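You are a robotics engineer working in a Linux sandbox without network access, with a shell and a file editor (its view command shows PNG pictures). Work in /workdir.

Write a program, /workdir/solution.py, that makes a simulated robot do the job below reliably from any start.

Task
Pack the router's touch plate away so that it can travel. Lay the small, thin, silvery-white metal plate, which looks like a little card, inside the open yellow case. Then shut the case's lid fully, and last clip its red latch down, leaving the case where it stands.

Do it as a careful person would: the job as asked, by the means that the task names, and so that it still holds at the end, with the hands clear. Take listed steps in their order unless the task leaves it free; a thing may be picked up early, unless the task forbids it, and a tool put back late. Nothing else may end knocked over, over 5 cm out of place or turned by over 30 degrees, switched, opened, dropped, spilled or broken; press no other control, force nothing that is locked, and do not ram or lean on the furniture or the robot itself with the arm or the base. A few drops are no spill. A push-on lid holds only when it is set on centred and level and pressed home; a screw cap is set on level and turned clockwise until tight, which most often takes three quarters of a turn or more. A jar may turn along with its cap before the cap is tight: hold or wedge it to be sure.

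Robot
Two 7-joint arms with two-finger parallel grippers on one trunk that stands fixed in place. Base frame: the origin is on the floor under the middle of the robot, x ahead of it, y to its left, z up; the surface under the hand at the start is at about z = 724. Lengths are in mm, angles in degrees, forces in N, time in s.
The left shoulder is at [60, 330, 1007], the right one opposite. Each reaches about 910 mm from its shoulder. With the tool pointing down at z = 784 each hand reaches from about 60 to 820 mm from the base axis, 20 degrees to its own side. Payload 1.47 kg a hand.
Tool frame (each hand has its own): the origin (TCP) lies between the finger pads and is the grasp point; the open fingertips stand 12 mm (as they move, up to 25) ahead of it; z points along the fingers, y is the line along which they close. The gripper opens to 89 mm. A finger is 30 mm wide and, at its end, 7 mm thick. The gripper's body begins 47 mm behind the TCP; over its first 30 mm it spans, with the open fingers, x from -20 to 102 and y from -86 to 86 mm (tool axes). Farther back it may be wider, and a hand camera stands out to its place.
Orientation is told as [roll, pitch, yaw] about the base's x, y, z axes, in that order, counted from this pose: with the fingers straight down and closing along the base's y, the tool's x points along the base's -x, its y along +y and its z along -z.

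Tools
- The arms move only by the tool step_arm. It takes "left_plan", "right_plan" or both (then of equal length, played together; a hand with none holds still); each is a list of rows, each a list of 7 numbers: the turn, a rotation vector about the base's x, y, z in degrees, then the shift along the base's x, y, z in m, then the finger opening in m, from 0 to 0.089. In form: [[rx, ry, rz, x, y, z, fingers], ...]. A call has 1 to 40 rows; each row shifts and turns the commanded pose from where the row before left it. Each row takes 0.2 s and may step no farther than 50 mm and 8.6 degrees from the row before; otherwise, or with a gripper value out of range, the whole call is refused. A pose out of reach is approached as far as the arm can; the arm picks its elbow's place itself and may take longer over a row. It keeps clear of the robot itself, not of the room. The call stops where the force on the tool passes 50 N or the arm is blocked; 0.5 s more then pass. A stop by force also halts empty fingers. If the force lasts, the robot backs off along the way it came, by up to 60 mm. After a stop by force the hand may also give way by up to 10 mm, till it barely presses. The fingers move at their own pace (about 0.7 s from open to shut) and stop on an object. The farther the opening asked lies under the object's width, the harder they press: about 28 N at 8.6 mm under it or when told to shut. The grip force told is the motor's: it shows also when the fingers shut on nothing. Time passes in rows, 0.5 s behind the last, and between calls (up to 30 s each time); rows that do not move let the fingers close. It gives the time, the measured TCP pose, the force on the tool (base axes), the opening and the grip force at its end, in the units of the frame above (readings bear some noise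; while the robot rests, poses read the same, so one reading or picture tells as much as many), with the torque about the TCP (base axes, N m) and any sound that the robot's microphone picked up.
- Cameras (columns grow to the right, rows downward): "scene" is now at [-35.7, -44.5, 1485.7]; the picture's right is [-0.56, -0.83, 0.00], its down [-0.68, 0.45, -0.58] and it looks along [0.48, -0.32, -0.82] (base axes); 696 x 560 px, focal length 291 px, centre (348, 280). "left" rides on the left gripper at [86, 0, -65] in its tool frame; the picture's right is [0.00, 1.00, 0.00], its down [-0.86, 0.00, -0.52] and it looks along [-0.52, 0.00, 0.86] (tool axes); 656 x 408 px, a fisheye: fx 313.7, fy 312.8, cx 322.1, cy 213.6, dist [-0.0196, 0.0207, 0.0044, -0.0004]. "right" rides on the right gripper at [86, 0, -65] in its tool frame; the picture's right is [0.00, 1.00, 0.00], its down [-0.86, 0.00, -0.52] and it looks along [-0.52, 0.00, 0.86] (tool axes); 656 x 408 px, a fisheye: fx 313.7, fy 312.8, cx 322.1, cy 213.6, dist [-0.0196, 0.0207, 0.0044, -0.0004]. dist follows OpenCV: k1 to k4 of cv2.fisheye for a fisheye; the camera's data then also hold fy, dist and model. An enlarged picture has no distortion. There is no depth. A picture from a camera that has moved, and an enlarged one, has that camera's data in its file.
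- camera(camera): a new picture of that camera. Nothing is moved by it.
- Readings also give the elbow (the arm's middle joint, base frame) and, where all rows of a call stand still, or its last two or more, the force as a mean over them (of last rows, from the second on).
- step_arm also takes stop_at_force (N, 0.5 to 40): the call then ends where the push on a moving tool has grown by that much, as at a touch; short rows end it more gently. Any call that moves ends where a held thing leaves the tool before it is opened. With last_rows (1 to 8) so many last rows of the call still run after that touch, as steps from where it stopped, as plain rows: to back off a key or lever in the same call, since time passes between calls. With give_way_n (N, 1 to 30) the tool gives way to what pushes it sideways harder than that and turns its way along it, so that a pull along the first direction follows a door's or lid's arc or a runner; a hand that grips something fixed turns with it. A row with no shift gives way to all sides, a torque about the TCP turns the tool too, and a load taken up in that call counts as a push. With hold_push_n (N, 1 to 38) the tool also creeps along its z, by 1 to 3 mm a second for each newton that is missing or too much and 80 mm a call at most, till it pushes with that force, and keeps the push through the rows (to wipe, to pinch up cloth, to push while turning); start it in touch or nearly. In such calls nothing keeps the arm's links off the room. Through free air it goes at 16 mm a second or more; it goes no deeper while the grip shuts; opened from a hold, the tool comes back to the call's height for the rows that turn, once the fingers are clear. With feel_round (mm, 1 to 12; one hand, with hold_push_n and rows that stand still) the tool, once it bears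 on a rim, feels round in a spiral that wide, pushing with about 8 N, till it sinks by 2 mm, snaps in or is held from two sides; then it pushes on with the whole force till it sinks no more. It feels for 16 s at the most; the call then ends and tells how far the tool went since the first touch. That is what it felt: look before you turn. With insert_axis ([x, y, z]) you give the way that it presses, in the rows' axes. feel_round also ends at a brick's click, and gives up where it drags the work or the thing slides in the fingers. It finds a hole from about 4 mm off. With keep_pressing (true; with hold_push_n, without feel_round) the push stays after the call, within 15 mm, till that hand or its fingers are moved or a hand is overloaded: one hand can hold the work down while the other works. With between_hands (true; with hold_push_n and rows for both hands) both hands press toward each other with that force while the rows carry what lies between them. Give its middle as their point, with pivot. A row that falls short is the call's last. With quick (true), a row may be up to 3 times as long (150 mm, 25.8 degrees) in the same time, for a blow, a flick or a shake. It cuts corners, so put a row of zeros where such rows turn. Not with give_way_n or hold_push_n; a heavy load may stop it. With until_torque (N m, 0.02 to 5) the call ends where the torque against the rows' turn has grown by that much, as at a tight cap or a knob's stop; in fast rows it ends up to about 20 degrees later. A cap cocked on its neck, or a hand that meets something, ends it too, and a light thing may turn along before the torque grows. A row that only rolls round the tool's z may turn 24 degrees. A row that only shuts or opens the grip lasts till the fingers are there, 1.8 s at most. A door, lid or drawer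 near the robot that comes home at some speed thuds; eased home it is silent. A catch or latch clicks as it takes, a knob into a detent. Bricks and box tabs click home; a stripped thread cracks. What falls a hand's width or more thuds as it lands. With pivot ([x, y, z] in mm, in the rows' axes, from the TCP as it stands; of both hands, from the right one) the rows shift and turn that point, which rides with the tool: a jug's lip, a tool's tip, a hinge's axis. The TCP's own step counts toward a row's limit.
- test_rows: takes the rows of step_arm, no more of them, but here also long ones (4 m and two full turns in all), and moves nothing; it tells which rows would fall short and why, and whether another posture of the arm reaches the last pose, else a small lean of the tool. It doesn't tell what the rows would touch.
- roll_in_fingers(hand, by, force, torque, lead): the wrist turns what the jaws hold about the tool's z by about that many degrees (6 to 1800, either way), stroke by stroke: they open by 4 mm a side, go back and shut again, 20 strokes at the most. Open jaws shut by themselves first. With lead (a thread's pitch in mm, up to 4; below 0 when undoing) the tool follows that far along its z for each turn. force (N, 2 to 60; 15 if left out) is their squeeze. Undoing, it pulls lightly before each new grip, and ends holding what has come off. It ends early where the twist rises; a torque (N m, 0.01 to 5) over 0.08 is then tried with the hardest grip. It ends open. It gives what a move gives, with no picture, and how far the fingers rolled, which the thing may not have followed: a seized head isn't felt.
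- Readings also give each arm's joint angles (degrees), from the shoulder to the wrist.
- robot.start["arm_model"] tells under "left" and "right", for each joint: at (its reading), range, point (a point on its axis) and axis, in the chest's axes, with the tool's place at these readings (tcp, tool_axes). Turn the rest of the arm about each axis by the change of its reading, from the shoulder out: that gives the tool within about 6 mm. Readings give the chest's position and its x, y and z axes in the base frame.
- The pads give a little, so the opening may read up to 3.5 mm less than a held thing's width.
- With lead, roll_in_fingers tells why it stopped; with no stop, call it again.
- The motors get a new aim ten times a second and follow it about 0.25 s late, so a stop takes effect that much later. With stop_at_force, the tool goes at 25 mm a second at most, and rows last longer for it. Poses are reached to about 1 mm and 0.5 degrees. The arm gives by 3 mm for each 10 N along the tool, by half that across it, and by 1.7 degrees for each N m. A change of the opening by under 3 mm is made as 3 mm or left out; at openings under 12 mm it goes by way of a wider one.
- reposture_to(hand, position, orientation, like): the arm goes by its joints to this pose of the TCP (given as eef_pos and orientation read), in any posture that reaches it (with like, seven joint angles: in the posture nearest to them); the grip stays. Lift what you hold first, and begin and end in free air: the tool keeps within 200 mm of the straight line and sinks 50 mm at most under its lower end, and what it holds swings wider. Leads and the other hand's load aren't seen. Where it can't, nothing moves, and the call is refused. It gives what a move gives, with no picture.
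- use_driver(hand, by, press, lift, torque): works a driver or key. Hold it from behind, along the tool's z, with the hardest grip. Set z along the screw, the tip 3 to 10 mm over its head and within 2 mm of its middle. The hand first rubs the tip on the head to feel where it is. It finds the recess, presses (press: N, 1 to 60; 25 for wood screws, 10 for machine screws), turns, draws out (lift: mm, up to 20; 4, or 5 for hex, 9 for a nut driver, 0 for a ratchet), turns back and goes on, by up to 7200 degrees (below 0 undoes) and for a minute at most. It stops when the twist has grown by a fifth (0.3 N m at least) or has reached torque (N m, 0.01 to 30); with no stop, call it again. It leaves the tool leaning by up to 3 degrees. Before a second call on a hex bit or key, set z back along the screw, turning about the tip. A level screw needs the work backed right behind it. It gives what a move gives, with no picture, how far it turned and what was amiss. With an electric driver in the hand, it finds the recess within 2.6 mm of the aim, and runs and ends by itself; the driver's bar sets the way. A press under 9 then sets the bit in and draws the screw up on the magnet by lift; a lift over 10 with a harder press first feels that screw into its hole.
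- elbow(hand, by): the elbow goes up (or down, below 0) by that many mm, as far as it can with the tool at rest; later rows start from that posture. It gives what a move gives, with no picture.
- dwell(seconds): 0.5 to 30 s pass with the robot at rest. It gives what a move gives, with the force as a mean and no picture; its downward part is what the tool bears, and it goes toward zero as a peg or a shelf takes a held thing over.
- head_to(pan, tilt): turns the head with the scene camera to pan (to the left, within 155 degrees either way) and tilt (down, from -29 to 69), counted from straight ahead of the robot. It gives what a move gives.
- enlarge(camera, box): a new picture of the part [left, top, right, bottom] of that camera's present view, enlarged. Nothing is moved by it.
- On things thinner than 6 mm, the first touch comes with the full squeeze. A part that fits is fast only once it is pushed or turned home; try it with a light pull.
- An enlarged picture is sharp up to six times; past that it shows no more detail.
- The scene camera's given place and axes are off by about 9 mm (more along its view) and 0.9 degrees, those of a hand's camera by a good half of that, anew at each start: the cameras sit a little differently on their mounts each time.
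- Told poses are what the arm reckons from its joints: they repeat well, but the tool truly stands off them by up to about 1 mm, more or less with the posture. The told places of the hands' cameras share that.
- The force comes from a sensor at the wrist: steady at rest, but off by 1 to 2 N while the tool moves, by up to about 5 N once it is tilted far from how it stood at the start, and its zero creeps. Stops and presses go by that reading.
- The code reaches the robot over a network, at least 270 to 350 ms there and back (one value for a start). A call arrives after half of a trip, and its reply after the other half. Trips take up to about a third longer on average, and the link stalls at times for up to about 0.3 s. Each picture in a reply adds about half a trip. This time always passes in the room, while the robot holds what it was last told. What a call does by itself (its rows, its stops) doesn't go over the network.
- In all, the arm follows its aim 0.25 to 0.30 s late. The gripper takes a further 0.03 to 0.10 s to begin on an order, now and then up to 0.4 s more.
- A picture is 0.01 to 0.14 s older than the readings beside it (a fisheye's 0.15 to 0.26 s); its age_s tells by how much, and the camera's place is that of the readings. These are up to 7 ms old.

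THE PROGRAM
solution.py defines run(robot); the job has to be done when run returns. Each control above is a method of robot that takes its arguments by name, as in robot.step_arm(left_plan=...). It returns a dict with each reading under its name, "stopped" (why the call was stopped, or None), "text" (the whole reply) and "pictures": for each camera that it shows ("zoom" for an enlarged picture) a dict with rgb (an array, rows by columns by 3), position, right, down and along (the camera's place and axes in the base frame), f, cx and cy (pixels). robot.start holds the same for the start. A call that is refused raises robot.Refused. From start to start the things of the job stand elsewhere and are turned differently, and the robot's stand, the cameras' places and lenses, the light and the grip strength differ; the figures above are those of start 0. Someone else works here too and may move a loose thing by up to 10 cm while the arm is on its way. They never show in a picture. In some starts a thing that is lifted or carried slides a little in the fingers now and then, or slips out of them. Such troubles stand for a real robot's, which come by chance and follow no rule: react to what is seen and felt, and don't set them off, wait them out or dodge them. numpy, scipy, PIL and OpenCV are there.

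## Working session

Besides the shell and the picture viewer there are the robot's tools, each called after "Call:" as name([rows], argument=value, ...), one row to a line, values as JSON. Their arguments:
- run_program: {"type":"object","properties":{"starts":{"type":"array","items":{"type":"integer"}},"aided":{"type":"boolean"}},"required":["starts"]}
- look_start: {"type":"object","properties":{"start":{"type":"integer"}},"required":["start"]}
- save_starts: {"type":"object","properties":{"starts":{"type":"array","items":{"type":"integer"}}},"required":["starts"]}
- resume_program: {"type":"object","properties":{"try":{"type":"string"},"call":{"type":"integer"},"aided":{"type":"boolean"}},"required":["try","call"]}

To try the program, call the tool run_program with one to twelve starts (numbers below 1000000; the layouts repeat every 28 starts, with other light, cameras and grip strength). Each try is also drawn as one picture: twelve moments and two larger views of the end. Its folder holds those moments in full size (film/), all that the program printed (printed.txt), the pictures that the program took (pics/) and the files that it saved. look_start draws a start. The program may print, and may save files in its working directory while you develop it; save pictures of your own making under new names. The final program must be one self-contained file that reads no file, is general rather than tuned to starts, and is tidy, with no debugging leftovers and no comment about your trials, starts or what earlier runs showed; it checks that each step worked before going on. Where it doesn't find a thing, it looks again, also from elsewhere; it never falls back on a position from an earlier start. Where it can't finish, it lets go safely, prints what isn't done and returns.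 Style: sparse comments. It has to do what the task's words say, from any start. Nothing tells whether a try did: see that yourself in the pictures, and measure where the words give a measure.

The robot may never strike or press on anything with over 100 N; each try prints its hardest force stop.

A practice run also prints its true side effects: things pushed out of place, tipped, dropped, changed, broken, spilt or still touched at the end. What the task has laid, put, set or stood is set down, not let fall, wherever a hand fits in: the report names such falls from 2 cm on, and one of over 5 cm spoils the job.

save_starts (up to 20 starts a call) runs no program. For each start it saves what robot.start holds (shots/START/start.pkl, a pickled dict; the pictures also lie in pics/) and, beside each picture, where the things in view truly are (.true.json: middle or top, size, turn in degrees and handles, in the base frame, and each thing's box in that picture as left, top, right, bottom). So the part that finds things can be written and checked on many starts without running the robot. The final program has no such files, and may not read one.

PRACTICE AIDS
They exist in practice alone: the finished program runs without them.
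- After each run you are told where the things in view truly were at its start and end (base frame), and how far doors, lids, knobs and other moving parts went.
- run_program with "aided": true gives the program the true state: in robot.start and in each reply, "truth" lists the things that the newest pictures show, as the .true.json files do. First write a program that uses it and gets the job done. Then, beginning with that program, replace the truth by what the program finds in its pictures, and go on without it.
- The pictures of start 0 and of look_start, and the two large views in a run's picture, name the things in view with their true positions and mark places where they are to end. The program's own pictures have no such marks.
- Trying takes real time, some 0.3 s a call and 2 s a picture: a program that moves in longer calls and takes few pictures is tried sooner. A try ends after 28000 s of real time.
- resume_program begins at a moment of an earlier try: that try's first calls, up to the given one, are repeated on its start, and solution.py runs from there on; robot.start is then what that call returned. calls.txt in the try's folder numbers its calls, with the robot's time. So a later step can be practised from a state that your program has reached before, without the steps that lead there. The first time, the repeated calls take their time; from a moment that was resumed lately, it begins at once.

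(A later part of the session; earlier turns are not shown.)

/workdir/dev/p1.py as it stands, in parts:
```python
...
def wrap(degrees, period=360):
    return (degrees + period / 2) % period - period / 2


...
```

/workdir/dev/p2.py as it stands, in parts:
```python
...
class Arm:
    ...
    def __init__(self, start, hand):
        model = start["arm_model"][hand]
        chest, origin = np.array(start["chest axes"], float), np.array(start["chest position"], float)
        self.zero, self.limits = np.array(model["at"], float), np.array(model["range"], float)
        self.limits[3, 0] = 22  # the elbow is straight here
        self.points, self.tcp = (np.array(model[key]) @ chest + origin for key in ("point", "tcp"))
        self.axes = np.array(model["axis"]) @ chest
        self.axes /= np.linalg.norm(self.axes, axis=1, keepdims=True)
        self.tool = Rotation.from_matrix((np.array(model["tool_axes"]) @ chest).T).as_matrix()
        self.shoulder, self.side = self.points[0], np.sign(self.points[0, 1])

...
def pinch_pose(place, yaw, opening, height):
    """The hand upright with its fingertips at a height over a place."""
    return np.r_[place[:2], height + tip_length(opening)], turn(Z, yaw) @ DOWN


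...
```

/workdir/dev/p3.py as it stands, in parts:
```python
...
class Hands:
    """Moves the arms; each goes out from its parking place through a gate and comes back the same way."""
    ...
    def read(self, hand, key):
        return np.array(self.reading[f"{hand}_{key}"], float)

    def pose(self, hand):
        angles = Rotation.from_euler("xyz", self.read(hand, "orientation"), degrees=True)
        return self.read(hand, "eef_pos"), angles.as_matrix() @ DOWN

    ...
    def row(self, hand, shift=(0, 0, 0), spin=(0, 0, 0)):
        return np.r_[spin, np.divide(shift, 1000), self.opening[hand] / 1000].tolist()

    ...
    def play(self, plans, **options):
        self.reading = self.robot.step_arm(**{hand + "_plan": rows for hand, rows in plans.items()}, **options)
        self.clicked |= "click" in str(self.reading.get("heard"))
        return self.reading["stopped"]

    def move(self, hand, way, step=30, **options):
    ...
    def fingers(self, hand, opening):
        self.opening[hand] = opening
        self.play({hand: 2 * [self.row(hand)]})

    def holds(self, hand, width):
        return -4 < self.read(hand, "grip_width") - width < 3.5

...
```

```bash
cd /workdir; tail -42 runs/016_start0/printed.txt | cut -c1-330; ls runs/016_start0 runs/016_start0/film | head -40; sed -n 124,140p runs/016_start0/printed.txt | cut -c1-200
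```

```text
   t=671 repo r p=[215.2, -485.6, 1073.7] F=[0.3, -0.3, -0.2] w=42.3 J=[-45, -51, 0, 139, 0, 92, 75]   | case [388.0, -250.0, 728.0] 159.0 tilt 0 lid -0.0 latch 80.0
   t=672 step r p=[215.4, -485.3, 1073.7] F=[0.3, -0.2, -0.2] w=88.9 J=[-45, -51, 0, 139, 0, 92, 75]   | case [388.0, -250.0, 728.0] 159.0 tilt 0 lid -0.0 latch 80.0
 LOOK True [ 388.6 -250.3  158.9    0.9  723.4] sd [0.7 0.7 0.8 0.8] sup [52. 30. 95.] err [ 0.6 -0.3 -0.1  0.9] 2.7s
 LOOK True [ 388.6 -250.3  158.9    1.   723.4] sd [0.5 0.5 0.6 0.6] sup [52. 29. 96.] err [ 0.6 -0.3 -0.1  1. ] 2.2s
 PLANS 12 [(22.8, 'r', (0, 25, -20)), (23.7, 'r', (0, 25, -10)), (24.1, 'r', (30, 25, -20))]
   t=685 repo r p=[279.5, -326.2, 1074.2] F=[0.0, -0.5, -0.1] w=88.9 J=[1, -52, 0, 139, 0, 92, 17]   | case [388.0, -250.0, 728.0] 159.0 tilt 0 lid -0.0 latch 80.0
   t=689 step r p=[503.6, -323.6, 833.5] F=[0.2, -0.7, -0.1] w=0.0 J=[0, 22, -11, 112, 28, 72, -9]   | case [388.0, -250.0, 728.0] 159.0 tilt 0 lid -0.0 latch 80.0
 TOOK right (0, 25, -20) J [-9, 21, -2, 113, 25, 70, -7]
 LOOK True [ 388.5 -249.7  159.6    0.9  723.8] sd [0.4 0.4 0.4 0.4] sup [ 51.  28. 127.] err [0.5 0.3 0.6 0.9] 2.6s
   t=697 step r p=[481.8, -291.1, 774.7] F=[0.0, 0.0, -0.3] w=0.0 J=[2, 25, -9, 120, 32, 62, -12]   | case [388.0, -250.0, 728.0] 159.0 tilt 0 lid -0.0 latch 80.0
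 PLANS 20 [(12.9, 'l', (0, 8, -10)), (13.2, 'l', (0, 15, -20)), (13.4, 'l', (0, 15, -10))]
   t=702 repo l p=[140.2, 125.0, 1074.4] F=[0.3, -0.4, -0.3] w=88.9 J=[69, -51, 0, 139, 0, 92, -131]   | case [388.0, -250.0, 728.0] 159.0 tilt 0 lid -0.0 latch 80.0
   t=706 step l p=[263.0, -185.4, 910.7] F=[0.2, -0.1, -0.5] w=0.0 J=[67, 11, 1, 117, 1, 39, -132]   | case [388.0, -250.0, 728.0] 159.0 tilt 0 lid -0.0 latch 80.0
 TOOK left (0, 8, -10) J [68, 11, 0, 117, 1, 39, -132]
 LOOK True [ 388.1 -249.7  159.7    1.   724.2] sd [0.3 0.3 0.2 0.3] sup [ 16. 110. 123.] err [0.1 0.3 0.7 1. ] 2.0s
   t=714 step l p=[265.5, -200.7, 843.4] F=[0.2, -0.1, 0.0] w=0.0 J=[67, 20, 2, 117, -1, 30, -131]   | case [388.0, -250.0, 728.0] 159.0 tilt 0 lid -0.0 latch 80.0
   t=718 step l p=[288.9, -209.9, 781.8] F=[-0.7, -0.5, 0.0] w=0.0 J=[66, 30, 1, 114, 2, 24, -134]   | case [388.0, -250.0, 728.0] 159.0 tilt 0 lid -0.0 latch 5.6
   t=720 step l p=[290.6, -210.3, 781.9] F=[-0.2, -0.4, 0.0] w=0.0 J=[66, 30, 1, 113, 2, 24, -134] r p=[480.7, -290.8, 775.3] F=[0.1, -0.2, -0.2] w=0.0 J=[2, 24, -9, 120, 32, 62, -12]   | case [388.0, -250.0, 728.0] 159.0 tilt 0 lid -0.0 latch 5.7
   t=721 step l p=[290.9, -210.5, 781.9] F=[-1.6, 0.6, 0.3] w=0.0 J=[66, 30, 1, 113, 2, 24, -134] r p=[480.3, -290.8, 775.3] F=[1.5, -1.0, -0.1] w=0.0 J=[2, 24, -9, 120, 32, 61, -12]   | case [388.0, -250.0, 728.0] 159.0 tilt 0 lid -0.0 latch 5.5
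   t=722 step l p=[290.8, -211.4, 781.8] F=[-3.0, 1.3, 0.7] w=0.0 J=[66, 30, 1, 113, 2, 24, -135] r p=[480.2, -291.0, 775.5] F=[4.1, -1.8, -0.1] w=0.0 J=[2, 24, -9, 120, 32, 61, -12]   | case [388.0, -250.0, 728.0] 159.0 tilt 0 lid -0.0 latch 5.3
   t=724 step l p=[290.6, -212.0, 781.7] F=[-4.2, 0.9, 0.9] w=0.0 J=[65, 30, 1, 113, 2, 24, -135] r p=[480.3, -290.5, 775.8] F=[5.3, -2.3, -0.1] w=0.0 J=[2, 24, -9, 120, 32, 61, -12]   | case [388.0, -250.0, 728.0] 159.0 tilt 0 lid -0.0 latch 5.2
   t=725 step l p=[290.6, -212.4, 781.6] F=[-5.7, 2.7, 1.8] w=0.0 J=[65, 30, 1, 112, 2, 25, -135] r p=[479.9, -290.9, 776.3] F=[6.6, -2.4, -0.2] w=0.0 J=[2, 24, -9, 121, 32, 61, -12]   | case [388.0, -250.0, 728.0] 159.0 tilt 0 lid -0.0 latch 5.0
   t=726 step l p=[290.7, -212.4, 781.6] F=[-7.0, 3.0, 2.4] w=0.0 J=[65, 30, 2, 112, 2, 25, -135] r p=[479.9, -290.8, 776.4] F=[7.9, -3.4, -0.4] w=0.0 J=[2, 24, -9, 121, 32, 61, -12]   | case [388.0, -250.0, 728.0] 159.0 tilt 0 lid -0.0 latch 4.8
   t=727 step l p=[290.9, -212.7, 781.6] F=[-8.4, 3.7, 3.0] w=0.0 J=[65, 31, 2, 112, 2, 25, -135] r p=[479.4, -291.4, 776.8] F=[9.4, -3.2, -0.3] w=0.0 J=[2, 24, -9, 121, 32, 60, -12]   | case [388.0, -250.0, 728.0] 159.0 tilt 0 lid -0.0 latch 4.7
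   t=729 step l p=[290.4, -213.4, 781.5] F=[-9.8, 4.2, 3.3] w=0.0 J=[65, 31, 2, 112, 2, 25, -135] r p=[479.2, -291.3, 776.6] F=[10.8, -4.2, -0.3] w=0.0 J=[2, 23, -9, 121, 32, 60, -12]   | case [388.0, -250.0, 728.0] 159.0 tilt 0 lid -0.0 latch 4.5
   t=730 step l p=[290.5, -213.7, 781.4] F=[-12.1, 5.3, 4.5] w=0.0 J=[65, 31, 2, 112, 2, 25, -135] r p=[479.1, -291.5, 777.7] F=[12.4, -4.7, -1.9] w=0.0 J=[2, 23, -9, 122, 32, 60, -12]   | case [388.0, -250.0, 728.0] 159.0 tilt 1 lid -0.0 latch 4.2
   t=731 step l p=[290.4, -214.1, 781.5] F=[-13.4, 5.6, 4.4] w=0.0 J=[65, 31, 2, 112, 2, 26, -136] r p=[479.0, -291.7, 778.2] F=[13.7, -5.6, -2.0] w=0.0 J=[2, 23, -9, 122, 32, 60, -12]   | case [388.0, -250.0, 728.0] 159.0 tilt 1 lid -0.0 latch 4.1
   t=732 step l p=[290.4, -214.9, 781.3] F=[-14.9, 6.6, 5.7] w=0.0 J=[65, 31, 2, 111, 2, 26, -136] r p=[478.8, -291.7, 779.2] F=[15.5, -6.3, -1.3] w=0.0 J=[2, 23, -9, 122, 32, 60, -12]   | case [388.0, -250.0, 728.0] 159.0 tilt 1 lid -0.0 latch 3.9
   t=734 step l p=[290.3, -214.9, 781.3] F=[-16.0, 5.9, 4.6] w=0.0 J=[64, 31, 2, 111, 2, 26, -136] r p=[478.5, -291.7, 779.3] F=[17.2, -5.8, -1.3] w=0.0 J=[2, 22, -9, 122, 32, 60, -12]   | case [388.0, -250.0, 728.0] 159.0 tilt 1 lid -0.0 latch 3.8
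   t=735 step l p=[290.5, -215.0, 781.4] F=[-17.3, 7.1, 5.2] w=0.0 J=[64, 31, 2, 111, 2, 26, -136] r p=[478.7, -291.6, 779.2] F=[17.1, -6.7, -1.5] w=0.0 J=[2, 22, -9, 122, 32, 60, -12]   | case [388.0, -250.0, 728.0] 159.0 tilt 1 lid -0.0 latch 3.7
   t=736 step l p=[291.5, -215.9, 780.8] F=[-16.8, 5.2, 4.1] w=0.0 J=[64, 31, 2, 111, 2, 26, -136] r p=[477.9, -291.0, 779.9] F=[18.4, -6.6, -1.2] w=0.0 J=[2, 22, -9, 122, 32, 59, -12]  click | case [388.0, -250.0, 728.0] 159.0 tilt 1 lid -0.0 latch 0.6
   t=739 step l p=[283.9, -207.7, 781.8] F=[0.2, -0.5, -0.4] w=0.0 J=[66, 29, 1, 114, 1, 24, -133] r p=[487.3, -293.4, 775.3] F=[0.0, -0.2, -0.1] w=0.0 J=[2, 26, -8, 118, 32, 62, -12]   | case [388.0, -250.0, 728.0] 159.0 tilt 0 lid -0.0 latch 0.0
   t=741 step l p=[279.4, -192.5, 850.4] F=[0.2, -0.2, -0.5] w=0.0 J=[64, 19, 3, 117, 1, 31, -133]   | case [388.0, -250.0, 728.0] 159.0 tilt 0 lid -0.0 latch 0.0
   t=746 step l p=[145.4, 127.0, 1073.8] F=[0.1, 0.0, 0.3] w=0.0 J=[67, -52, 0, 140, 0, 92, -132]   | case [388.0, -250.0, 728.0] 159.0 tilt 0 lid -0.0 latch 0.0
   t=751 repo l p=[215.4, 485.4, 1073.9] F=[0.2, -0.6, -0.1] w=0.0 J=[-46, -51, 0, 139, 0, 92, 75]   | case [388.0, -250.0, 728.0] 159.0 tilt 0 lid -0.0 latch 0.0
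   t=752 step l p=[215.6, 485.4, 1074.0] F=[0.2, -0.5, -0.2] w=88.9 J=[-46, -51, 0, 139, 0, 92, 75]   | case [388.0, -250.0, 728.0] 159.0 tilt 0 lid -0.0 latch 0.0
   t=754 step r p=[507.7, -324.7, 835.4] F=[0.0, -0.4, -0.2] w=0.0 J=[-1, 22, -11, 111, 28, 72, -10]   | case [388.0, -250.0, 728.0] 159.0 tilt 0 lid -0.0 latch 0.0
   t=758 step r p=[279.1, -326.6, 1072.9] F=[0.0, -0.3, 0.0] w=0.0 J=[1, -52, 0, 140, 0, 92, 17]   | case [388.0, -250.0, 728.0] 159.0 tilt 0 lid -0.0 latch 0.0
   t=760 repo r p=[214.9, -485.8, 1074.3] F=[0.2, -0.2, 0.0] w=0.0 J=[-45, -51, 0, 139, 0, 92, 75]   | case [388.0, -250.0, 728.0] 159.0 tilt 0 lid -0.0 latch 0.0
   t=762 step r p=[215.2, -485.5, 1074.2] F=[0.2, -0.1, -0.3] w=88.9 J=[-45, -51, 0, 139, 0, 92, 75]   | case [388.0, -250.0, 728.0] 159.0 tilt 0 lid -0.0 latch 0.0
Done: plate in the case, lid shut, latch clipped.
real 1702
runs/016_start0:
calls.txt
film
film.png
pics
printed.txt
solution.py

runs/016_start0/film:
00_0s.png
01_53s.png
02_107s.png
03_162s.png
04_228s.png
05_325s.png
06_443s.png
07_517s.png
08_572s.png
09_629s.png
10_677s.png
11_762s.png
   t=370 repo l p=[215.0, 486.1, 1073.9] F=[0.0, -0.2, -0.1] w=88.5 J=[-45, -51, 0, 139, 0, 92, 75]   | case [394.0, -252.0, 728.0] 157.0 tilt 0 lid 105.0 latch 80.0
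   t=371 step l p=[215.5, 485.8, 1074.0] F=[0.0, -0.2, -0.3] w=88.5 J=[-45, -51, 0, 139, 0, 92, 75]   | case [394.0, -252.0, 728.0] 157.0 tilt 0 lid 105.0 latch 80.0
 PLATES [(0.74, [396.3, -39.4], 40), (0.05, [565.0, 24.0], 12), (0.04, [463.0, -370.0], 16)] ([395.0, -37.0, 725.0], 40.0)
   t=382 head   | case [394.0, -252.0, 728.0] 157.0 tilt 0 lid 105.0 latch 80.0
   t=385 repo r p=[253.6, -225.2, 1074.3] F=[0.1, -0.2, -0.3] w=88.9 J=[27, -51, 1, 139, 1, 92, 27]   | case [394.0, -252.0, 728.0] 157.0 tilt 0 lid 105.0 latch 80.0
   t=388 step r p=[429.5, -130.1, 1073.7] F=[0.1, -0.3, -0.4] w=88.9 J=[26, -12, 2, 112, 1, 80, 28]   | case [394.0, -252.0, 728.0] 157.0 tilt 0 lid 105.0 latch 80.0
 LOOK True [ 392.5 -248.9  157.5  104.9  723.1] sd [0.7 0.7 0.3 0.3] sup [ 99.  22. 188.] err [-1.5  3.1  0.5 -0.1] 2.0s
   t=393 step r p=[429.5, -130.2, 1073.7] F=[0.2, -0.2, -0.3] w=88.9 J=[26, -12, 2, 112, 1, 80, 28]   | case [394.0, -252.0, 728.0] 157.0 tilt 0 lid 105.0 latch 80.0
   t=396 step r p=[252.9, -225.4, 1073.9] F=[0.1, -0.1, -0.5] w=88.9 J=[27, -51, 1, 139, 1, 92, 28]   | case [394.0, -252.0, 728.0] 157.0 tilt 0 lid 105.0 latch 80.0
   t=398 repo r p=[215.3, -486.2, 1073.7] F=[0.2, 0.0, -0.4] w=88.9 J=[-45, -51, 0, 139, 0, 92, 75]   | case [394.0, -252.0, 728.0] 157.0 tilt 0 lid 105.0 latch 80.0
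   t=400 step r p=[215.6, -485.8, 1073.8] F=[0.3, 0.1, -0.5] w=88.9 J=[-45, -51, 0, 139, 0, 92, 75]   | case [394.0, -252.0, 728.0] 157.0 tilt 0 lid 105.0 latch 80.0
 PLATES [(0.94, [395.4, -35.3], 41), (0.07, [689.0, 332.0], 168), (0.06, [543.0, 542.0], 100)] ([395.0, -37.0, 725.0], 40.0)
   t=412 head   | case [394.0, -252.0, 728.0] 157.0 tilt 0 lid 105.0 latch 80.0
   t=416 repo l p=[253.9, 225.2, 1074.2] F=[0.3, -0.3, 0.5] w=88.5 J=[29, -51, 0, 139, 0, 92, -61]   | case [394.0, -252.0, 728.0] 157.0 tilt 0 lid 105.0 latch 80.0
   t=418 step l p=[430.5, 130.1, 1073.8] F=[0.2, -0.8, 0.1] w=88.5 J=[29, -11, -1, 111, 0, 80, -61]   | case [394.0, -252.0, 728.0] 157.0 tilt 0 lid 105.0 latch 80.0
 LOOK True [ 394.8 -253.9  157.   104.7  723.2] sd [0.8 0.8 0.5 0.8] sup [ 93.   0. 147.] err [ 0.8 -1.9  0.  -0.3] 3.3s
   t=424 step l p=[430.1, 130.4, 1073.5] F=[0.2, -0.3, 0.1] w=88.5 J=[29, -11, -1, 112, 0, 80, -61]   | case [394.0, -252.0, 728.0] 157.0 tilt 0 lid 105.0 latch 80.0
```

```bash
cd /workdir; for d in runs/0{05,06,07,08,09,10,11,12,15}_start0; do echo == $d; ls $d | tr '\n' ' '; grep -n -i -E "w=2[0-9]|24\.8" $d/printed.txt | head -5 | cut -c1-220; done; ls dev
```

```text
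== runs/005_start0
calls.txt film film.png p1.pkl p2.pkl p3.pkl p4.pkl p5.pkl pics printed.txt s1.pkl solution.py 9:t=17.7 right p=[391.6, -33.6, 749.3] o=[0.1, 0.2, -141.7] F=[0.0, 0.2, 0.2] T=[-0.01, 0.01, 0.01] w=24.8 g=25.6 J=[42.2, 19.0, -0.4, 134.4, 0.0, 26.5, 3.6] stop=None []
10:t=19.9 right p=[392.6, -33.9, 808.6] o=[0.1, 0.3, -141.7] F=[-0.1, 0.1, -0.3] T=[-0.01, -0.01, 0.0] w=24.8 g=25.6 J=[41.9, 10.2, -0.2, 133.6, -0.2, 35.9, 3.6] stop=None []
12:t=26.1 right p=[380.3, -246.1, 987.6] o=[-0.1, -0.2, 66.6] F=[-0.3, 0.2, -0.1] T=[-0.04, -0.03, 0.0] w=24.8 g=25.5 J=[10.9, -28.3, 3.2, 140.2, 1.8, 67.9, 126.4] stop=None []
13:t=29.5 right p=[380.4, -246.7, 767.2] o=[0.1, -0.1, 67.3] F=[-0.1, 0.3, 0.1] T=[-0.05, 0.0, 0.0] w=24.8 g=25.6 J=[10.6, -0.2, 4.0, 157.5, 0.3, 22.7, 127.0] stop=None []
14:t=33.6 right p=[381.4, -246.3, 753.5] o=[0.1, -0.1, 67.3] F=[0.0, 0.1, 0.3] T=[-0.02, -0.01, 0.02] w=24.8 g=25.2 J=[10.6, 3.1, 3.9, 157.3, -0.3, 19.6, 127.4] stop=stopped in row 16 (right hand): the force on the tool 
== runs/006_start0
calls.txt film film.png pics printed.txt solution.py == runs/007_start0
calls.txt film film.png pics printed.txt solution.py == runs/008_start0
calls.txt film film.png pics printed.txt solution.py == runs/009_start0
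calls.txt film film.png pics printed.txt solution.py == runs/010_start0
calls.txt film film.png pics printed.txt solution.py == runs/011_start0
calls.txt film film.png pics printed.txt solution.py == runs/012_start0
calls.txt film film.png pics printed.txt solution.py == runs/015_start0
calls.txt film film.png g0.pkl g1.pkl g2.pkl g3.pkl g4.pkl g5.pkl pics printed.txt solution.py 11:t=13.2 right p=[420.6, -60.7, 1020.3] o=[0.0, -0.1, 90.2] F=[0.0, 0.1, 0.1] T=[-0.01, 0.0, 0.0] w=24.8 g=0.0 J=[34.9, -5.4, 1.8, 114.1, 0.2, 71.2, 126.4] stop=None []
dbg.py
e1.py
e2.py
e3.py
e4.py
e5.py
e6.py
kin0.py
lib0.py
p1.py
p1b.py
p2.py
p3.py
t1.py
t_case.py
t_grip.py
t_pl2.py
t_plan.py
t_plate.py
t_shape.py
viz.py
```

```bash
cd /workdir; cut -c1-260 runs/005_start0/printed.txt; cat dev/e1.py | head -60; cat runs/016_start0/calls.txt | sed -n 20,40p | cut -c1-400
```

```text
repose left [ 15. -34.   0. 126.   0.  88.  15.] 0.0
t=3.7 left p=[349.9, 250.1, 1100.3] o=[0.2, 0.0, 179.9] F=[-0.1, -0.1, 0.1] T=[0.03, -0.03, -0.01] w=88.9 g=0.2 J=[14.3, -33.9, 0.7, 125.5, 0.6, 88.4, 14.7] stop=None []
repose right [ 42.  -7.   0. 111.   0.  76.   4.] 0.0
t=7.5 right p=[391.4, -33.8, 1049.6] o=[0.2, 0.1, -142.1] F=[0.0, 0.1, 0.0] T=[-0.01, 0.01, 0.0] w=88.9 g=0.1 J=[41.5, -6.9, 0.4, 111.0, -0.1, 75.9, 4.0] stop=None []
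t=10.0 right p=[392.8, -34.2, 800.0] o=[-0.2, -0.2, -142.2] F=[0.1, -0.1, 0.1] T=[0.01, 0.01, 0.0] w=39.9 g=0.1 J=[39.9, 11.6, 1.7, 133.4, -0.2, 35.2, 3.9] stop=None []
t=12.0 right p=[391.5, -34.0, 755.9] o=[0.1, 0.2, -141.7] F=[0.1, 0.2, 0.0] T=[-0.03, 0.01, 0.0] w=39.9 g=0.1 J=[40.1, 17.8, 1.5, 134.5, -1.3, 27.5, 4.5] stop=None []
t=14.8 right p=[392.1, -33.6, 748.4] o=[0.1, 0.2, -141.7] F=[0.2, 0.2, 0.4] T=[-0.02, 0.02, 0.0] w=39.9 g=0.0 J=[42.2, 19.1, -0.4, 134.3, 0.0, 26.3, 3.6] stop=stopped in row 10 (right hand): the force on the tool changed by as much as was asked; the commanded 
t=15.9 right p=[391.6, -33.6, 749.3] o=[0.1, 0.2, -141.7] F=[0.0, 0.2, 0.2] T=[-0.02, 0.01, 0.0] w=39.9 g=0.1 J=[42.3, 18.9, -0.4, 134.4, 0.0, 26.4, 3.6] stop=None []
t=17.7 right p=[391.6, -33.6, 749.3] o=[0.1, 0.2, -141.7] F=[0.0, 0.2, 0.2] T=[-0.01, 0.01, 0.01] w=24.8 g=25.6 J=[42.2, 19.0, -0.4, 134.4, 0.0, 26.5, 3.6] stop=None []
t=19.9 right p=[392.6, -33.9, 808.6] o=[0.1, 0.3, -141.7] F=[-0.1, 0.1, -0.3] T=[-0.01, -0.01, 0.0] w=24.8 g=25.6 J=[41.9, 10.2, -0.2, 133.6, -0.2, 35.9, 3.6] stop=None []
{'name': 'aluminium touch plate', 'centre': [393.0, -34.0, 785.0], 'size': [60.0, 25.0, 3.0], 'yaw': 38.0, 'tilt': 0, 'foot_top_z': [783.0, 786.0]}
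t=26.1 right p=[380.3, -246.1, 987.6] o=[-0.1, -0.2, 66.6] F=[-0.3, 0.2, -0.1] T=[-0.04, -0.03, 0.0] w=24.8 g=25.5 J=[10.9, -28.3, 3.2, 140.2, 1.8, 67.9, 126.4] stop=None []
t=29.5 right p=[380.4, -246.7, 767.2] o=[0.1, -0.1, 67.3] F=[-0.1, 0.3, 0.1] T=[-0.05, 0.0, 0.0] w=24.8 g=25.6 J=[10.6, -0.2, 4.0, 157.5, 0.3, 22.7, 127.0] stop=None []
t=33.6 right p=[381.4, -246.3, 753.5] o=[0.1, -0.1, 67.3] F=[0.0, 0.1, 0.3] T=[-0.02, -0.01, 0.02] w=24.8 g=25.2 J=[10.6, 3.1, 3.9, 157.3, -0.3, 19.6, 127.4] stop=stopped in row 16 (right hand): the force on the tool changed by as much as was asked; the comman
t=34.6 right p=[381.3, -246.4, 754.3] o=[0.1, -0.1, 67.3] F=[-0.1, 0.2, -0.1] T=[-0.03, -0.01, 0.01] w=24.8 g=25.6 J=[10.6, 2.8, 3.9, 157.3, -0.2, 19.8, 127.4] stop=None []
t=36.3 right p=[381.3, -246.4, 754.3] o=[0.1, -0.1, 67.3] F=[-0.1, 0.4, 0.1] T=[-0.05, -0.02, 0.0] w=36.0 g=0.1 J=[10.6, 2.8, 3.9, 157.3, -0.2, 19.8, 127.4] stop=None []
t=38.2 right p=[380.6, -246.2, 873.5] o=[0.0, -0.2, 67.3] F=[-0.1, 0.3, -0.1] T=[-0.04, -0.01, 0.0] w=36.0 g=0.1 J=[10.5, -19.1, 4.1, 152.8, 2.0, 46.2, 125.7] stop=None []
{'name': 'aluminium touch plate', 'centre': [381.0, -246.0, 729.0], 'size': [60.0, 25.0, 3.0], 'yaw': -113.0, 'tilt': 0, 'foot_top_z': [728.0, 731.0]}
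t=40.6 right p=[379.8, -246.1, 1047.3] o=[0.1, -0.1, 67.3] F=[0.4, 0.0, -0.2] T=[0.0, 0.06, 0.0] w=0.0 g=22.4 J=[11.0, -29.1, 2.9, 130.9, 1.5, 78.2, 125.8] stop=None []
repose left [22. 47.  0. 90. 75. 76. 45.] 0.0
t=43.3 left p=[528.0, -92.2, 840.2] o=[-0.4, -69.5, -112.7] F=[0.7, 0.2, 3.0] T=[0.26, -0.22, -0.02] w=88.9 g=0.1 J=[22.5, 46.6, -0.4, 89.7, 75.2, 76.1, 45.6] stop=None []
def run(robot):
    b=Bot(robot)
    print(robot.start.get('truth'))
    T=b.truth
    C=np.array(T['yellow case']['top']); yaw=T['yellow case']['yaw']
    u=rot([0,0,1],yaw)@[1,0,0]; v=np.cross([0,0,1],u); Z=np.array([0,0,1.])
    P=np.array(T['aluminium touch plate']['centre']); py=T['aluminium touch plate']['yaw']
    r=b.go('right',[([350,-400,1150],down(0))]); print(r['text']); print(r.keys())
    r=b.go('left',[([P[0],P[1],950],down(py))],grip=89)
    b.shot('left','p1')
    r=b.go('left',[([P[0],P[1],850],down(py))],grip=89)
    b.shot('left','p2')
    r=b.go('left',[([P[0],P[1],790],down(py))],grip=45)
    b.shot('left','p3')
    for g in (60,35,25,0):
        b.go('left',[([330,60,790],down(0))],grip=g,hold=3)
        b.go('left',[([330,60,755],down(0))],hold=2)
        r=b.go('left',[([330,60,730],down(0))],mm=1,stop_at_force=4)
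        print(r['text'])
        b.say('left',b.note(robot.dwell(seconds=0.5)))
    b.shot('left','p4')
    b.go('left',[([330,60,900],down(0)),([330,200,1100],down(0))],grip=89)
    b.go('right',[(C+u*40+Z*300,down(yaw-180))])
    b.shot('right','c1')
    b.go('right',[(C+u*20+Z*150,down(yaw-180))])
    b.shot('right','c2')
    b.go('right',[(C+u*40+Z*220,rot(v,35)@down(yaw-180))])
    b.shot('right','c3')
    b.go('right',[(C+u*40+Z*330,down(yaw-180)),(C-u*90-v*130+Z*330,down(yaw+90))])
    b.shot('right','c4')
    b.go('right',[(C-u*90-v*160+Z*220,rot(-u,-30)@down(yaw+90))])
    b.shot('right','c5')
    b.go('right',[(C-u*90-v*160+Z*350,down(yaw+90))])
    r=robot.enlarge(camera='scene',box=[270,180,400,340]); print(r['text'],{k:v for k,v in r['pictures']['zoom'].items() if k!='rgb'},r['pictures']['zoom']['rgb'].shape)
    r=robot.test_rows(right_plan=[[0,0,0,0.6,0,-0.2,0.05]]); print(r)
    r=robot.test_rows(right_plan=[[0,0,0,0.1,0,0,0.05]]); print(r)
    r=robot.test_rows(right_plan=[[0,0,170,0.0,0,0,0.05],[0,0,170,0.0,0,0,0.05]]); print(r)
    r=robot.test_rows(right_plan=[[0,0,-170,0.0,0,0,0.05],[0,0,-170,0.0,0,0,0.05]]); print(r)
20 56.5 s step_arm
21 57.6 s step_arm
22 59.3 s step_arm
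23 61.2 s step_arm
24 63.1 s step_arm
25 67.6 s step_arm
26 71.9 s reposture_to
27 73.6 s step_arm
28 74.0 s camera
29 74.5 s camera
30 75.0 s camera
31 94.3 s reposture_to
32 94.6 s test_rows
33 99.0 s step_arm
34 99.4 s camera
35 99.9 s camera
36 100.5 s camera
37 107.0 s step_arm
38 107.4 s camera
39 107.9 s camera
40 108.5 s camera
```

View /workdir/runs/016_start0/film.png

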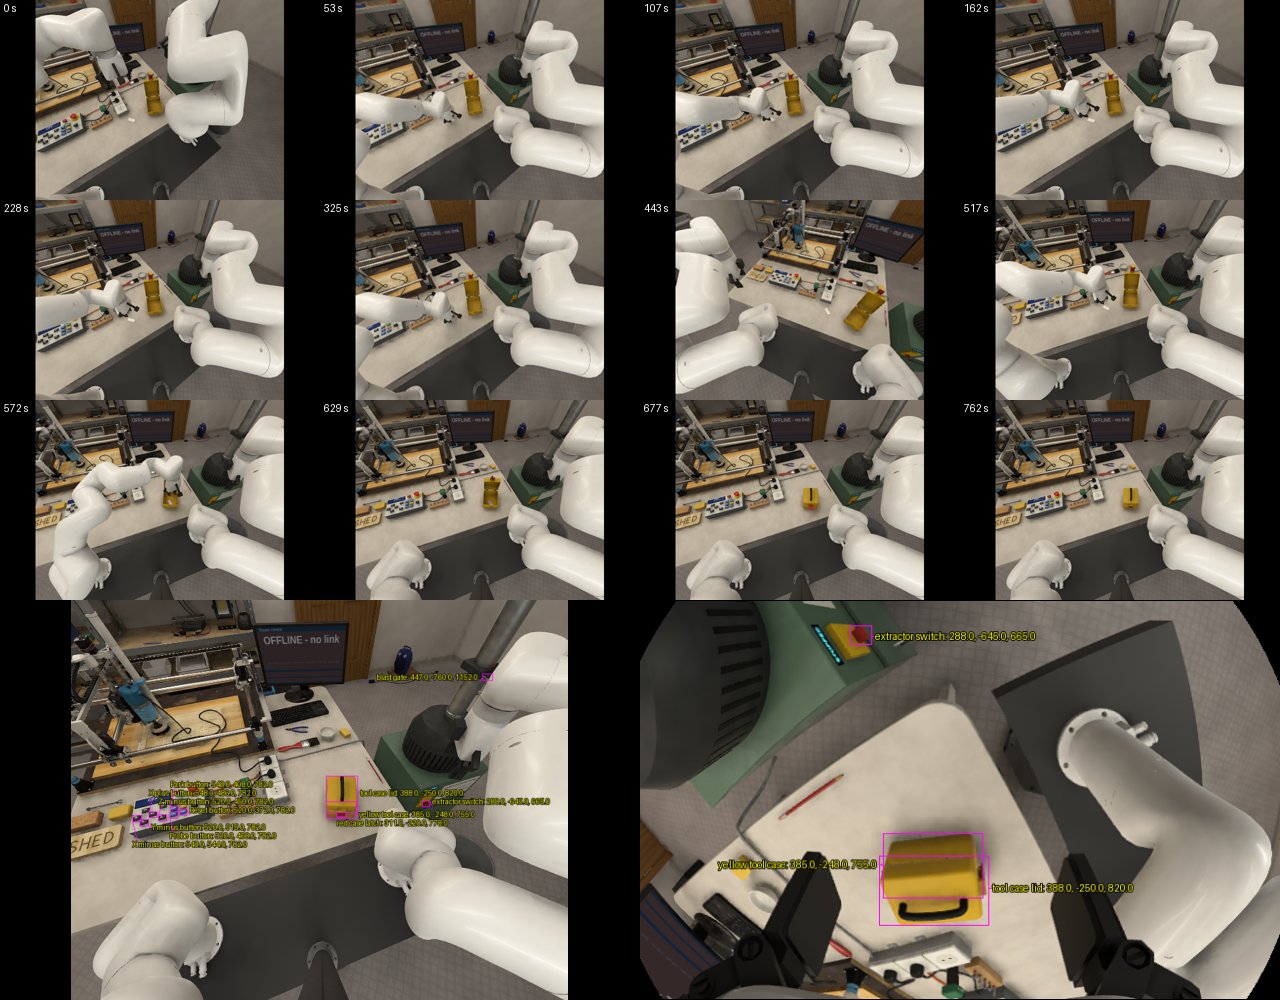

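```bash
cd /workdir; sed -n 1,22p runs/016_start0/calls.txt; cat > dev/x1.py <<'EOF'


def run(robot):
    np.set_printoptions(suppress=True, precision=1, linewidth=200)
    import time
    S = dict(robot.start)
    print(list(S.keys()))
    class RR:
        start = S
        def __getattr__(s, n): return getattr(robot, n)
    import pickle
    S['arm_model'] = S.get('arm_model') or ARM
    h = Hands(RR()); hand = 'left'
    def plate():
        return next(t for t in h.reading['truth'] if t['name'] == 'aluminium touch plate')
    h.opening[hand] = 44
    rng = np.random.default_rng(0)
    def say(tag): print('   ', tag, h.pose(hand)[0], h.read(hand, 'orientation'), h.read(hand, 'force'), h.read(hand, 'grip_width'), h.read(hand, 'grasp_force'), plate()['centre'], plate()['yaw'], plate().get('tilt'), h.reading['stopped'] and h.reading['stopped'][:30])
    for mode in 3 * ['raise0', 'down1', 'push3', 'push8', 'slow']:
        t0 = time.time()
        P = plate(); place = np.array(P['centre']) + np.r_[rng.normal(0, 1.5, 2), 0]; yaw = 40 + wrap(P['yaw'] - 40, 180) + rng.normal(0, 1.5)
        h.fingers(hand, 40)
        h.move(hand, [pinch_pose(place, yaw, 40, 724 + 8)], 10)
        h.play({hand: h.rows(hand, [pinch_pose(place, yaw, 40, 724 - 10)], 1)}, stop_at_force=3)
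        print(mode); say('touch')
        if mode == 'raise0':
            h.fingers(hand, 13)
        elif mode == 'down1':
            h.play({hand: [h.row(hand, -Z)]}); h.fingers(hand, 13)
        elif mode.startswith('push'):
            rows = 3 * [h.row(hand)]; h.opening[hand] = 13
            h.play({hand: rows + 3 * [h.row(hand)]}, hold_push_n=float(mode[4:]))
        else:
            h.play({hand: [h.row(hand, 1.2 * Z)]})
            rows = []
            for o in (36, 32, 28, 24, 21, 17, 13):
                h.opening[hand] = o; rows.append(h.row(hand))
            h.play({hand: rows})
        say('shut')
        if h.holds(hand, 25):
            h.play({hand: 3 * [h.row(hand, 3 * Z)]}); say('lift')
            h.play({hand: 14 * [h.row(hand, -Z)]}, stop_at_force=3)
        h.fingers(hand, 40)
        h.play({hand: 2 * [h.row(hand, 4 * Z)]})
        print('    real', round(time.time() - t0))
EOF
python3 - <<'EOF'
import pickle
s=pickle.load(open('/workdir/shots/0/start.pkl','rb'))
open('/workdir/dev/arm0.py','w').write('\nARM = '+repr(s['arm_model'])+'\n')
EOF
cat dev/p1.py dev/p1b.py dev/p2.py dev/p3.py dev/arm0.py dev/x1.py > solution.py
```

```text
1 6.8 s reposture_to
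2 8.1 s step_arm
3 10.6 s reposture_to
4 11.8 s step_arm
5 12.2 s camera
6 12.8 s camera
7 13.3 s camera
8 32.7 s reposture_to
9 33.0 s test_rows
10 37.3 s step_arm
11 37.6 s camera
12 38.2 s camera
13 38.7 s camera
14 45.7 s step_arm
15 46.0 s camera
16 46.5 s camera
17 47.1 s camera
18 52.5 s step_arm
19 53.8 s step_arm
20 56.5 s step_arm
21 57.6 s step_arm
22 59.3 s step_arm
```

Call:
resume_program(try="runs/016_start0", call=19, aided=true)

```text
start 0: the program ran to its end; ended at 281 s after 126 calls; force stops 0; side effects: none; picture: runs/017_start0/film.png
truly, at the start (base frame, mm): aluminium touch plate middle [392.0, -34.0, 725.0], turned 38.0 degrees; yellow case top [394.0, -252.0, 728.0], turned 157.0 degrees; tool case lid middle [512.0, -302.0, 853.0], turned to 105.0 degrees (shut 0.0, open 105.0); red case latch middle [519.0, -304.0, 956.0], turned to 80.0 degrees (shut 0.0, open 80.0); blast gate middle [447.0, -760.0, 1152.0], slid to 0.0 (shut 0.0, open 68.0); control box plug middle [600.0, 0.0, 774.0], turned 180.0 degrees; orange-ringed surfacing router bit middle [495.0, 110.0, 755.0], turned 180.0 degrees; yellow tool case middle [391.0, -251.0, 755.0], turned 157.0 degrees; green-ringed dovetail router bit middle [495.0, 140.0, 757.0], turned 180.0 degrees; stick battery middle [565.0, 115.0, 770.0], turned -90.0 degrees
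truly, at the end (base frame, mm): aluminium touch plate middle [395.0, -37.0, 725.0], turned 40.0 degrees; yellow case top [394.0, -252.0, 728.0], turned 157.0 degrees; tool case lid middle [512.0, -302.0, 853.0], turned to 105.0 degrees (shut 0.0, open 105.0); red case latch middle [519.0, -304.0, 956.0], turned to 80.0 degrees (shut 0.0, open 80.0); orange-ringed surfacing router bit middle [495.0, 110.0, 755.0], turned 180.0 degrees; green-ringed dovetail router bit middle [495.0, 140.0, 757.0], turned 180.0 degrees; control box plug middle [600.0, 0.0, 774.0], turned 180.0 degrees; yellow tool case middle [391.0, -251.0, 755.0], turned 157.0 degrees; stick battery middle [565.0, 115.0, 770.0], turned -90.0 degrees; blue-ringed ball router bit middle [495.0, 170.0, 760.0], turned 180.0 degrees; beech bit block middle [495.0, 170.0, 739.0], turned 180.0 degrees; yellow-ringed vee router bit middle [495.0, 200.0, 759.0], turned 180.0 degrees; control box cord middle [576.0, 156.0, 740.0]; red-ringed straight router bit middle [495.0, 230.0, 761.0], turned 180.0 degrees; router plug middle [686.0, 0.0, 774.0], turned 180.0 degrees; program dial middle [536.0, 324.0, 788.0], turned to 0.0 degrees (shut 0.0, open 180.0)
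truly, parts that move: tool case lid turns from 0 (shut) to 105 (open) degrees: 105 at the start, 105 to 105 on the way, 105 at the end; red case latch turns from 0 (shut) to 80 (open) degrees: 80 at the start, 80 to 80 on the way, 80 at the end; blast gate slides from 0 (shut) to 68 (open) mm: 0 at the start, 0 to 0 on the way, 0 at the end; Y minus button slides from 0 (shut) to 3 (open) mm: -0 at the start, -0 to -0 on the way, -0 at the end; Z minus button slides from 0 (shut) to 3 (open) mm: -0 at the start, -0 to -0 on the way, -0 at the end; Probe button slides from 0 (shut) to 3 (open) mm: -0 at the start, -0 to -0 on the way, -0 at the end; Reset button slides from 0 (shut) to 3 (open) mm: -0 at the start, -0 to -0 on the way, -0 at the end; X plus button slides from 0 (shut) to 3 (open) mm: -0 at the start, -0 to -0 on the way, -0 at the end
 0.  36.1] [0.1 0.  0.3] 39.9 0.0 [392.0, -33.0, 725.0] 37.0 0 stopped in row 10 (left hand):
    shut [394.5 -33.7 749. ] [ 0.   0.  35.9] [-1.1  1.9  8.1] 24.8 27.6 [394.0, -35.0, 726.0] 36.0 0 None
    lift [394.1 -32.6 753.9] [ 0.   0.  35.9] [ 0.4  0.2 -0.5] 24.8 27.1 [393.0, -34.0, 731.0] 36.0 0 None
    real 22
slow
    touch [392.1 -35.  748. ] [ 0.   0.  36.4] [ 0.6 -0.2  0.7] 39.9 0.0 [393.0, -34.0, 725.0] 36.0 0 stopped in row 11 (left hand):
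    shut [391.6 -34.8 749. ] [ 0.1  0.  36.4] [0.3 0.2 0. ] 24.8 28.1 [393.0, -34.0, 726.0] 36.0 0 None
    lift [391.  -35.5 758.6] [ 0.   0.  36.4] [ 0.1  0.  -0.3] 24.8 27.5 [393.0, -35.0, 735.0] 36.0 0 None
    real 34
raise0
    touch [392.1 -34.2 747.8] [ 0.   0.  35.6] [ 0.2 -0.1  0.2] 39.9 0.3 [393.0, -34.0, 725.0] 36.0 0 stopped in row 11 (left hand):
    shut [392.  -34.3 748.8] [ 0.   0.  35.6] [-0.2  0.2  2.2] 24.8 28.4 [393.0, -34.0, 726.0] 35.0 0 None
    lift [392.  -34.2 757. ] [ 0.   0.  35.6] [ 0.1 -0.4 -0.1] 24.8 27.9 [393.0, -34.0, 733.0] 36.0 0 None
    real 32
down1
    touch [393.6 -33.7 748. ] [ 0.   0.  36.6] [ 0.2 -0.3  0.6] 39.9 0.2 [393.0, -34.0, 725.0] 36.0 0 stopped in row 11 (left hand):
    shut [394.1 -34.3 749. ] [ 0.   0.  36.6] [-0.7  0.8  5.1] 24.8 27.7 [393.0, -35.0, 726.0] 37.0 0 None
    lift [393.6 -33.4 756.2] [ 0.   0.  36.6] [ 0.   0.  -0.1] 24.8 27.5 [393.0, -34.0, 733.0] 37.0 0 None
    real 28
push3
    touch [392.2 -34.4 747.9] [ 0.1  0.  38.1] [0. 0. 0.] 39.9 0.1 [393.0, -34.0, 725.0] 37.0 0 stopped in row 10 (left hand):
    shut [392.1 -34.7 748.9] [-0.1  0.  38.1] [ 1.6 -0.7  2.4] 25.2 27.7 [393.0, -34.0, 726.0] 38.0 0 None
    lift [391.6 -34.4 756.5] [ 0.   0.  38.1] [ 0.1  0.2 -0.4] 25.2 27.7 [393.0, -34.0, 733.0] 38.0 0 None
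    real 34
push8
    touch [394.6 -35.6 748. ] [ 0.   0.  40.2] [ 0.2 -0.3 -0.1] 39.9 0.0 [392.0, -34.0, 725.0] 38.0 0 stopped in row 10 (left hand):
    shut [395.1 -36.6 749. ] [ 0.   0.  40.2] [-0.4  0.9  7.6] 24.8 27.7 [395.0, -37.0, 726.0] 40.0 0 None
    lift [394.2 -35.8 754.1] [ 0.   0.  40.3] [ 0.4 -0.2 -0.6] 24.8 27.1 [394.0, -36.0, 731.0] 40.0 0 None
    real 40
slow
    touch [396.6 -34.9 748.1] [ 0.   0.  40.2] [-0.1 -0.2  0.1] 39.9 0.6 [394.0, -36.0, 725.0] 40.0 0 stopped in row 11 (left hand):
    shut [396.4 -34.9 749. ] [-0.1  0.  40.2] [ 0.2 -0.4  0. ] 24.8 27.6 [395.0, -37.0, 726.0] 40.0 0 None
    lift [396.6 -34.7 757.8] [-0.1  0.  40.2] [ 0.1 -0.4 -0.3] 24.8 27.8 [395.0, -37.0, 734.0] 40.0 0 None
    real 41
```

```bash
cd /workdir; cut -c1-150 runs/017_start0/printed.txt
```

```text
['stopped', 'text', 'time_s', 'left_eef_pos', 'left_orientation', 'left_force', 'left_ft_torque', 'left_grip_width', 'left_grasp_force', 'left_joint a
raise0
    touch [391.8 -34.6 748.2] [ 0.   0.  38.7] [0.  0.  0.5] 39.9 0.3 [392.0, -34.0, 725.0] 38.0 0 stopped in row 12 (left hand):
    shut [391.9 -34.6 749. ] [ 0.   0.  38.7] [ 0.1 -0.3  2.5] 24.8 27.3 [392.0, -35.0, 726.0] 39.0 0 None
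    lift [391.4 -34.4 757. ] [ 0.   0.  38.7] [ 0.1  0.1 -0.2] 24.8 27.7 [392.0, -34.0, 733.0] 39.0 0 None
    real 33
down1
    touch [391.6 -34.4 748.1] [ 0.   0.  39.7] [0.1 0.  0.2] 39.9 0.0 [392.0, -34.0, 725.0] 39.0 0 stopped in row 10 (left hand):
    shut [391.8 -34.7 749.1] [ 0.   0.  39.7] [-0.9  0.7  4.7] 25.2 27.6 [392.0, -34.0, 726.0] 40.0 0 None
    lift [391.5 -34.4 755.6] [ 0.   0.  39.7] [-0.2 -0.3 -0.3] 25.2 27.7 [392.0, -34.0, 732.0] 40.0 0 None
    real 35
push3
    touch [393.7 -32.5 748.1] [ 0.  0. 39.] [0.2 0.  1.1] 39.9 0.0 [392.0, -34.0, 725.0] 40.0 0 stopped in row 11 (left hand):
    shut [394.3 -33.2 748.9] [ 0.  0. 39.] [ 0.6 -0.2  2.8] 25.2 27.5 [393.0, -35.0, 726.0] 39.0 0 None
    lift [393.5 -32.4 757.3] [ 0.  0. 39.] [ 0.2  0.1 -0.3] 25.2 27.9 [392.0, -34.0, 734.0] 39.0 0 None
    real 42
push8
    touch [390.5 -35.2 747.9] [ 0.1  0.  39. ] [-0.1  0.3  0.3] 39.9 0.0 [392.0, -34.0, 725.0] 39.0 0 stopped in row 11 (left hand):
    shut [390.7 -35.8 749.2] [ 0.   0.  38.9] [-1.6  1.   8.2] 25.2 27.5 [393.0, -35.0, 726.0] 39.0 0 None
    lift [390.1 -34.9 754.5] [ 0.  0. 39.] [ 0.3  0.1 -0.1] 25.2 28.5 [392.0, -34.0, 731.0] 39.0 0 None
    real 36
slow
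    touch [388.5 -34.1 747.8] [ 0.   0.  37.2] [0.1 0.2 0.4] 39.9 0.1 [392.0, -34.0, 725.0] 39.0 0 stopped in row 11 (left hand):
    shut [388.3 -34.  749. ] [ 0.   0.  37.2] [0.2 0.  0.2] 24.8 27.5 [391.0, -32.0, 726.0] 37.0 0 None
    lift [388.3 -33.6 758. ] [ 0.   0.  37.2] [ 0.1  0.  -0.1] 24.8 27.6 [391.0, -32.0, 735.0] 37.0 0 None
    real 37
raise0
    touch [390.5 -32.9 748. ] [ 0.   0.  36.4] [-0.2  0.1  0.3] 39.9 0.6 [391.0, -32.0, 725.0] 37.0 0 stopped in row 10 (left hand):
    shut [391.1 -33.  749.1] [-0.1  0.  36.4] [ 0.1 -0.1  3. ] 25.2 27.5 [392.0, -33.0, 726.0] 36.0 0 None
    lift [390.7 -33.3 756.9] [ 0.   0.  36.4] [ 0.3  0.  -0.3] 25.2 27.8 [392.0, -33.0, 733.0] 36.0 0 None
    real 38
down1
    touch [391.4 -30.4 747.8] [ 0.   0.  35.9] [0.3 0.  0.5] 39.9 0.1 [391.0, -32.0, 725.0] 36.0 0 stopped in row 10 (left hand):
    shut [391.7 -30.5 749.1] [ 0.  0. 36.] [0.1 0.7 4.9] 24.8 27.8 [391.0, -31.0, 726.0] 36.0 0 None
    lift [391.2 -30.3 755.8] [ 0.   0.  35.9] [ 0.3  0.3 -0.4] 24.8 28.0 [390.0, -31.0, 732.0] 36.0 0 None
    real 26
push3
    touch [392.5 -32.5 747.9] [ 0.   0.  36.4] [ 0.2 -0.3  0.1] 39.9 0.0 [390.0, -31.0, 725.0] 36.0 0 stopped in row 10 (left hand):
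    shut [393.  -32.6 749.2] [ 0.   0.  36.7] [-1.3  0.8  5.4] 24.8 27.9 [393.0, -33.0, 726.0] 37.0 0 None
    lift [392.7 -31.8 756.2] [ 0.   0.  36.7] [ 0.3  0.  -0.3] 24.8 27.9 [392.0, -32.0, 733.0] 37.0 0 None
    real 22
push8
    touch [394.  -32.8 748. ] [ 0.   0.  36.1] [0.1 0.  0.3] 39.9 0.0 [392.0, -33.0, 725.0] 37.0 0 stopped in row 10 (left hand):
    shut [394.5 -33.7 749. ] [ 0.   0.  35.9] [-1.1  1.9  8.1] 24.8 27.6 [394.0, -35.0, 726.0] 36.0 0 None
    lift [394.1 -32.6 753.9] [ 0.   0.  35.9] [ 0.4  0.2 -0.5] 24.8 27.1 [393.0, -34.0, 731.0] 36.0 0 None
    real 22
slow
    touch [392.1 -35.  748. ] [ 0.   0.  36.4] [ 0.6 -0.2  0.7] 39.9 0.0 [393.0, -34.0, 725.0] 36.0 0 stopped in row 11 (left hand):
    shut [391.6 -34.8 749. ] [ 0.1  0.  36.4] [0.3 0.2 0. ] 24.8 28.1 [393.0, -34.0, 726.0] 36.0 0 None
    lift [391.  -35.5 758.6] [ 0.   0.  36.4] [ 0.1  0.  -0.3] 24.8 27.5 [393.0, -35.0, 735.0] 36.0 0 None
    real 34
raise0
    touch [392.1 -34.2 747.8] [ 0.   0.  35.6] [ 0.2 -0.1  0.2] 39.9 0.3 [393.0, -34.0, 725.0] 36.0 0 stopped in row 11 (left hand):
    shut [392.  -34.3 748.8] [ 0.   0.  35.6] [-0.2  0.2  2.2] 24.8 28.4 [393.0, -34.0, 726.0] 35.0 0 None
    lift [392.  -34.2 757. ] [ 0.   0.  35.6] [ 0.1 -0.4 -0.1] 24.8 27.9 [393.0, -34.0, 733.0] 36.0 0 None
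    real 32
down1
    touch [393.6 -33.7 748. ] [ 0.   0.  36.6] [ 0.2 -0.3  0.6] 39.9 0.2 [393.0, -34.0, 725.0] 36.0 0 stopped in row 11 (left hand):
    shut [394.1 -34.3 749. ] [ 0.   0.  36.6] [-0.7  0.8  5.1] 24.8 27.7 [393.0, -35.0, 726.0] 37.0 0 None
    lift [393.6 -33.4 756.2] [ 0.   0.  36.6] [ 0.   0.  -0.1] 24.8 27.5 [393.0, -34.0, 733.0] 37.0 0 None
    real 28
push3
    touch [392.2 -34.4 747.9] [ 0.1  0.  38.1] [0. 0. 0.] 39.9 0.1 [393.0, -34.0, 725.0] 37.0 0 stopped in row 10 (left hand):
    shut [392.1 -34.7 748.9] [-0.1  0.  38.1] [ 1.6 -0.7  2.4] 25.2 27.7 [393.0, -34.0, 726.0] 38.0 0 None
    lift [391.6 -34.4 756.5] [ 0.   0.  38.1] [ 0.1  0.2 -0.4] 25.2 27.7 [393.0, -34.0, 733.0] 38.0 0 None
    real 34
push8
    touch [394.6 -35.6 748. ] [ 0.   0.  40.2] [ 0.2 -0.3 -0.1] 39.9 0.0 [392.0, -34.0, 725.0] 38.0 0 stopped in row 10 (left hand):
    shut [395.1 -36.6 749. ] [ 0.   0.  40.2] [-0.4  0.9  7.6] 24.8 27.7 [395.0, -37.0, 726.0] 40.0 0 None
    lift [394.2 -35.8 754.1] [ 0.   0.  40.3] [ 0.4 -0.2 -0.6] 24.8 27.1 [394.0, -36.0, 731.0] 40.0 0 None
    real 40
slow
    touch [396.6 -34.9 748.1] [ 0.   0.  40.2] [-0.1 -0.2  0.1] 39.9 0.6 [394.0, -36.0, 725.0] 40.0 0 stopped in row 11 (left hand):
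    shut [396.4 -34.9 749. ] [-0.1  0.  40.2] [ 0.2 -0.4  0. ] 24.8 27.6 [395.0, -37.0, 726.0] 40.0 0 None
    lift [396.6 -34.7 757.8] [-0.1  0.  40.2] [ 0.1 -0.4 -0.3] 24.8 27.8 [395.0, -37.0, 734.0] 40.0 0 None
    real 41
```

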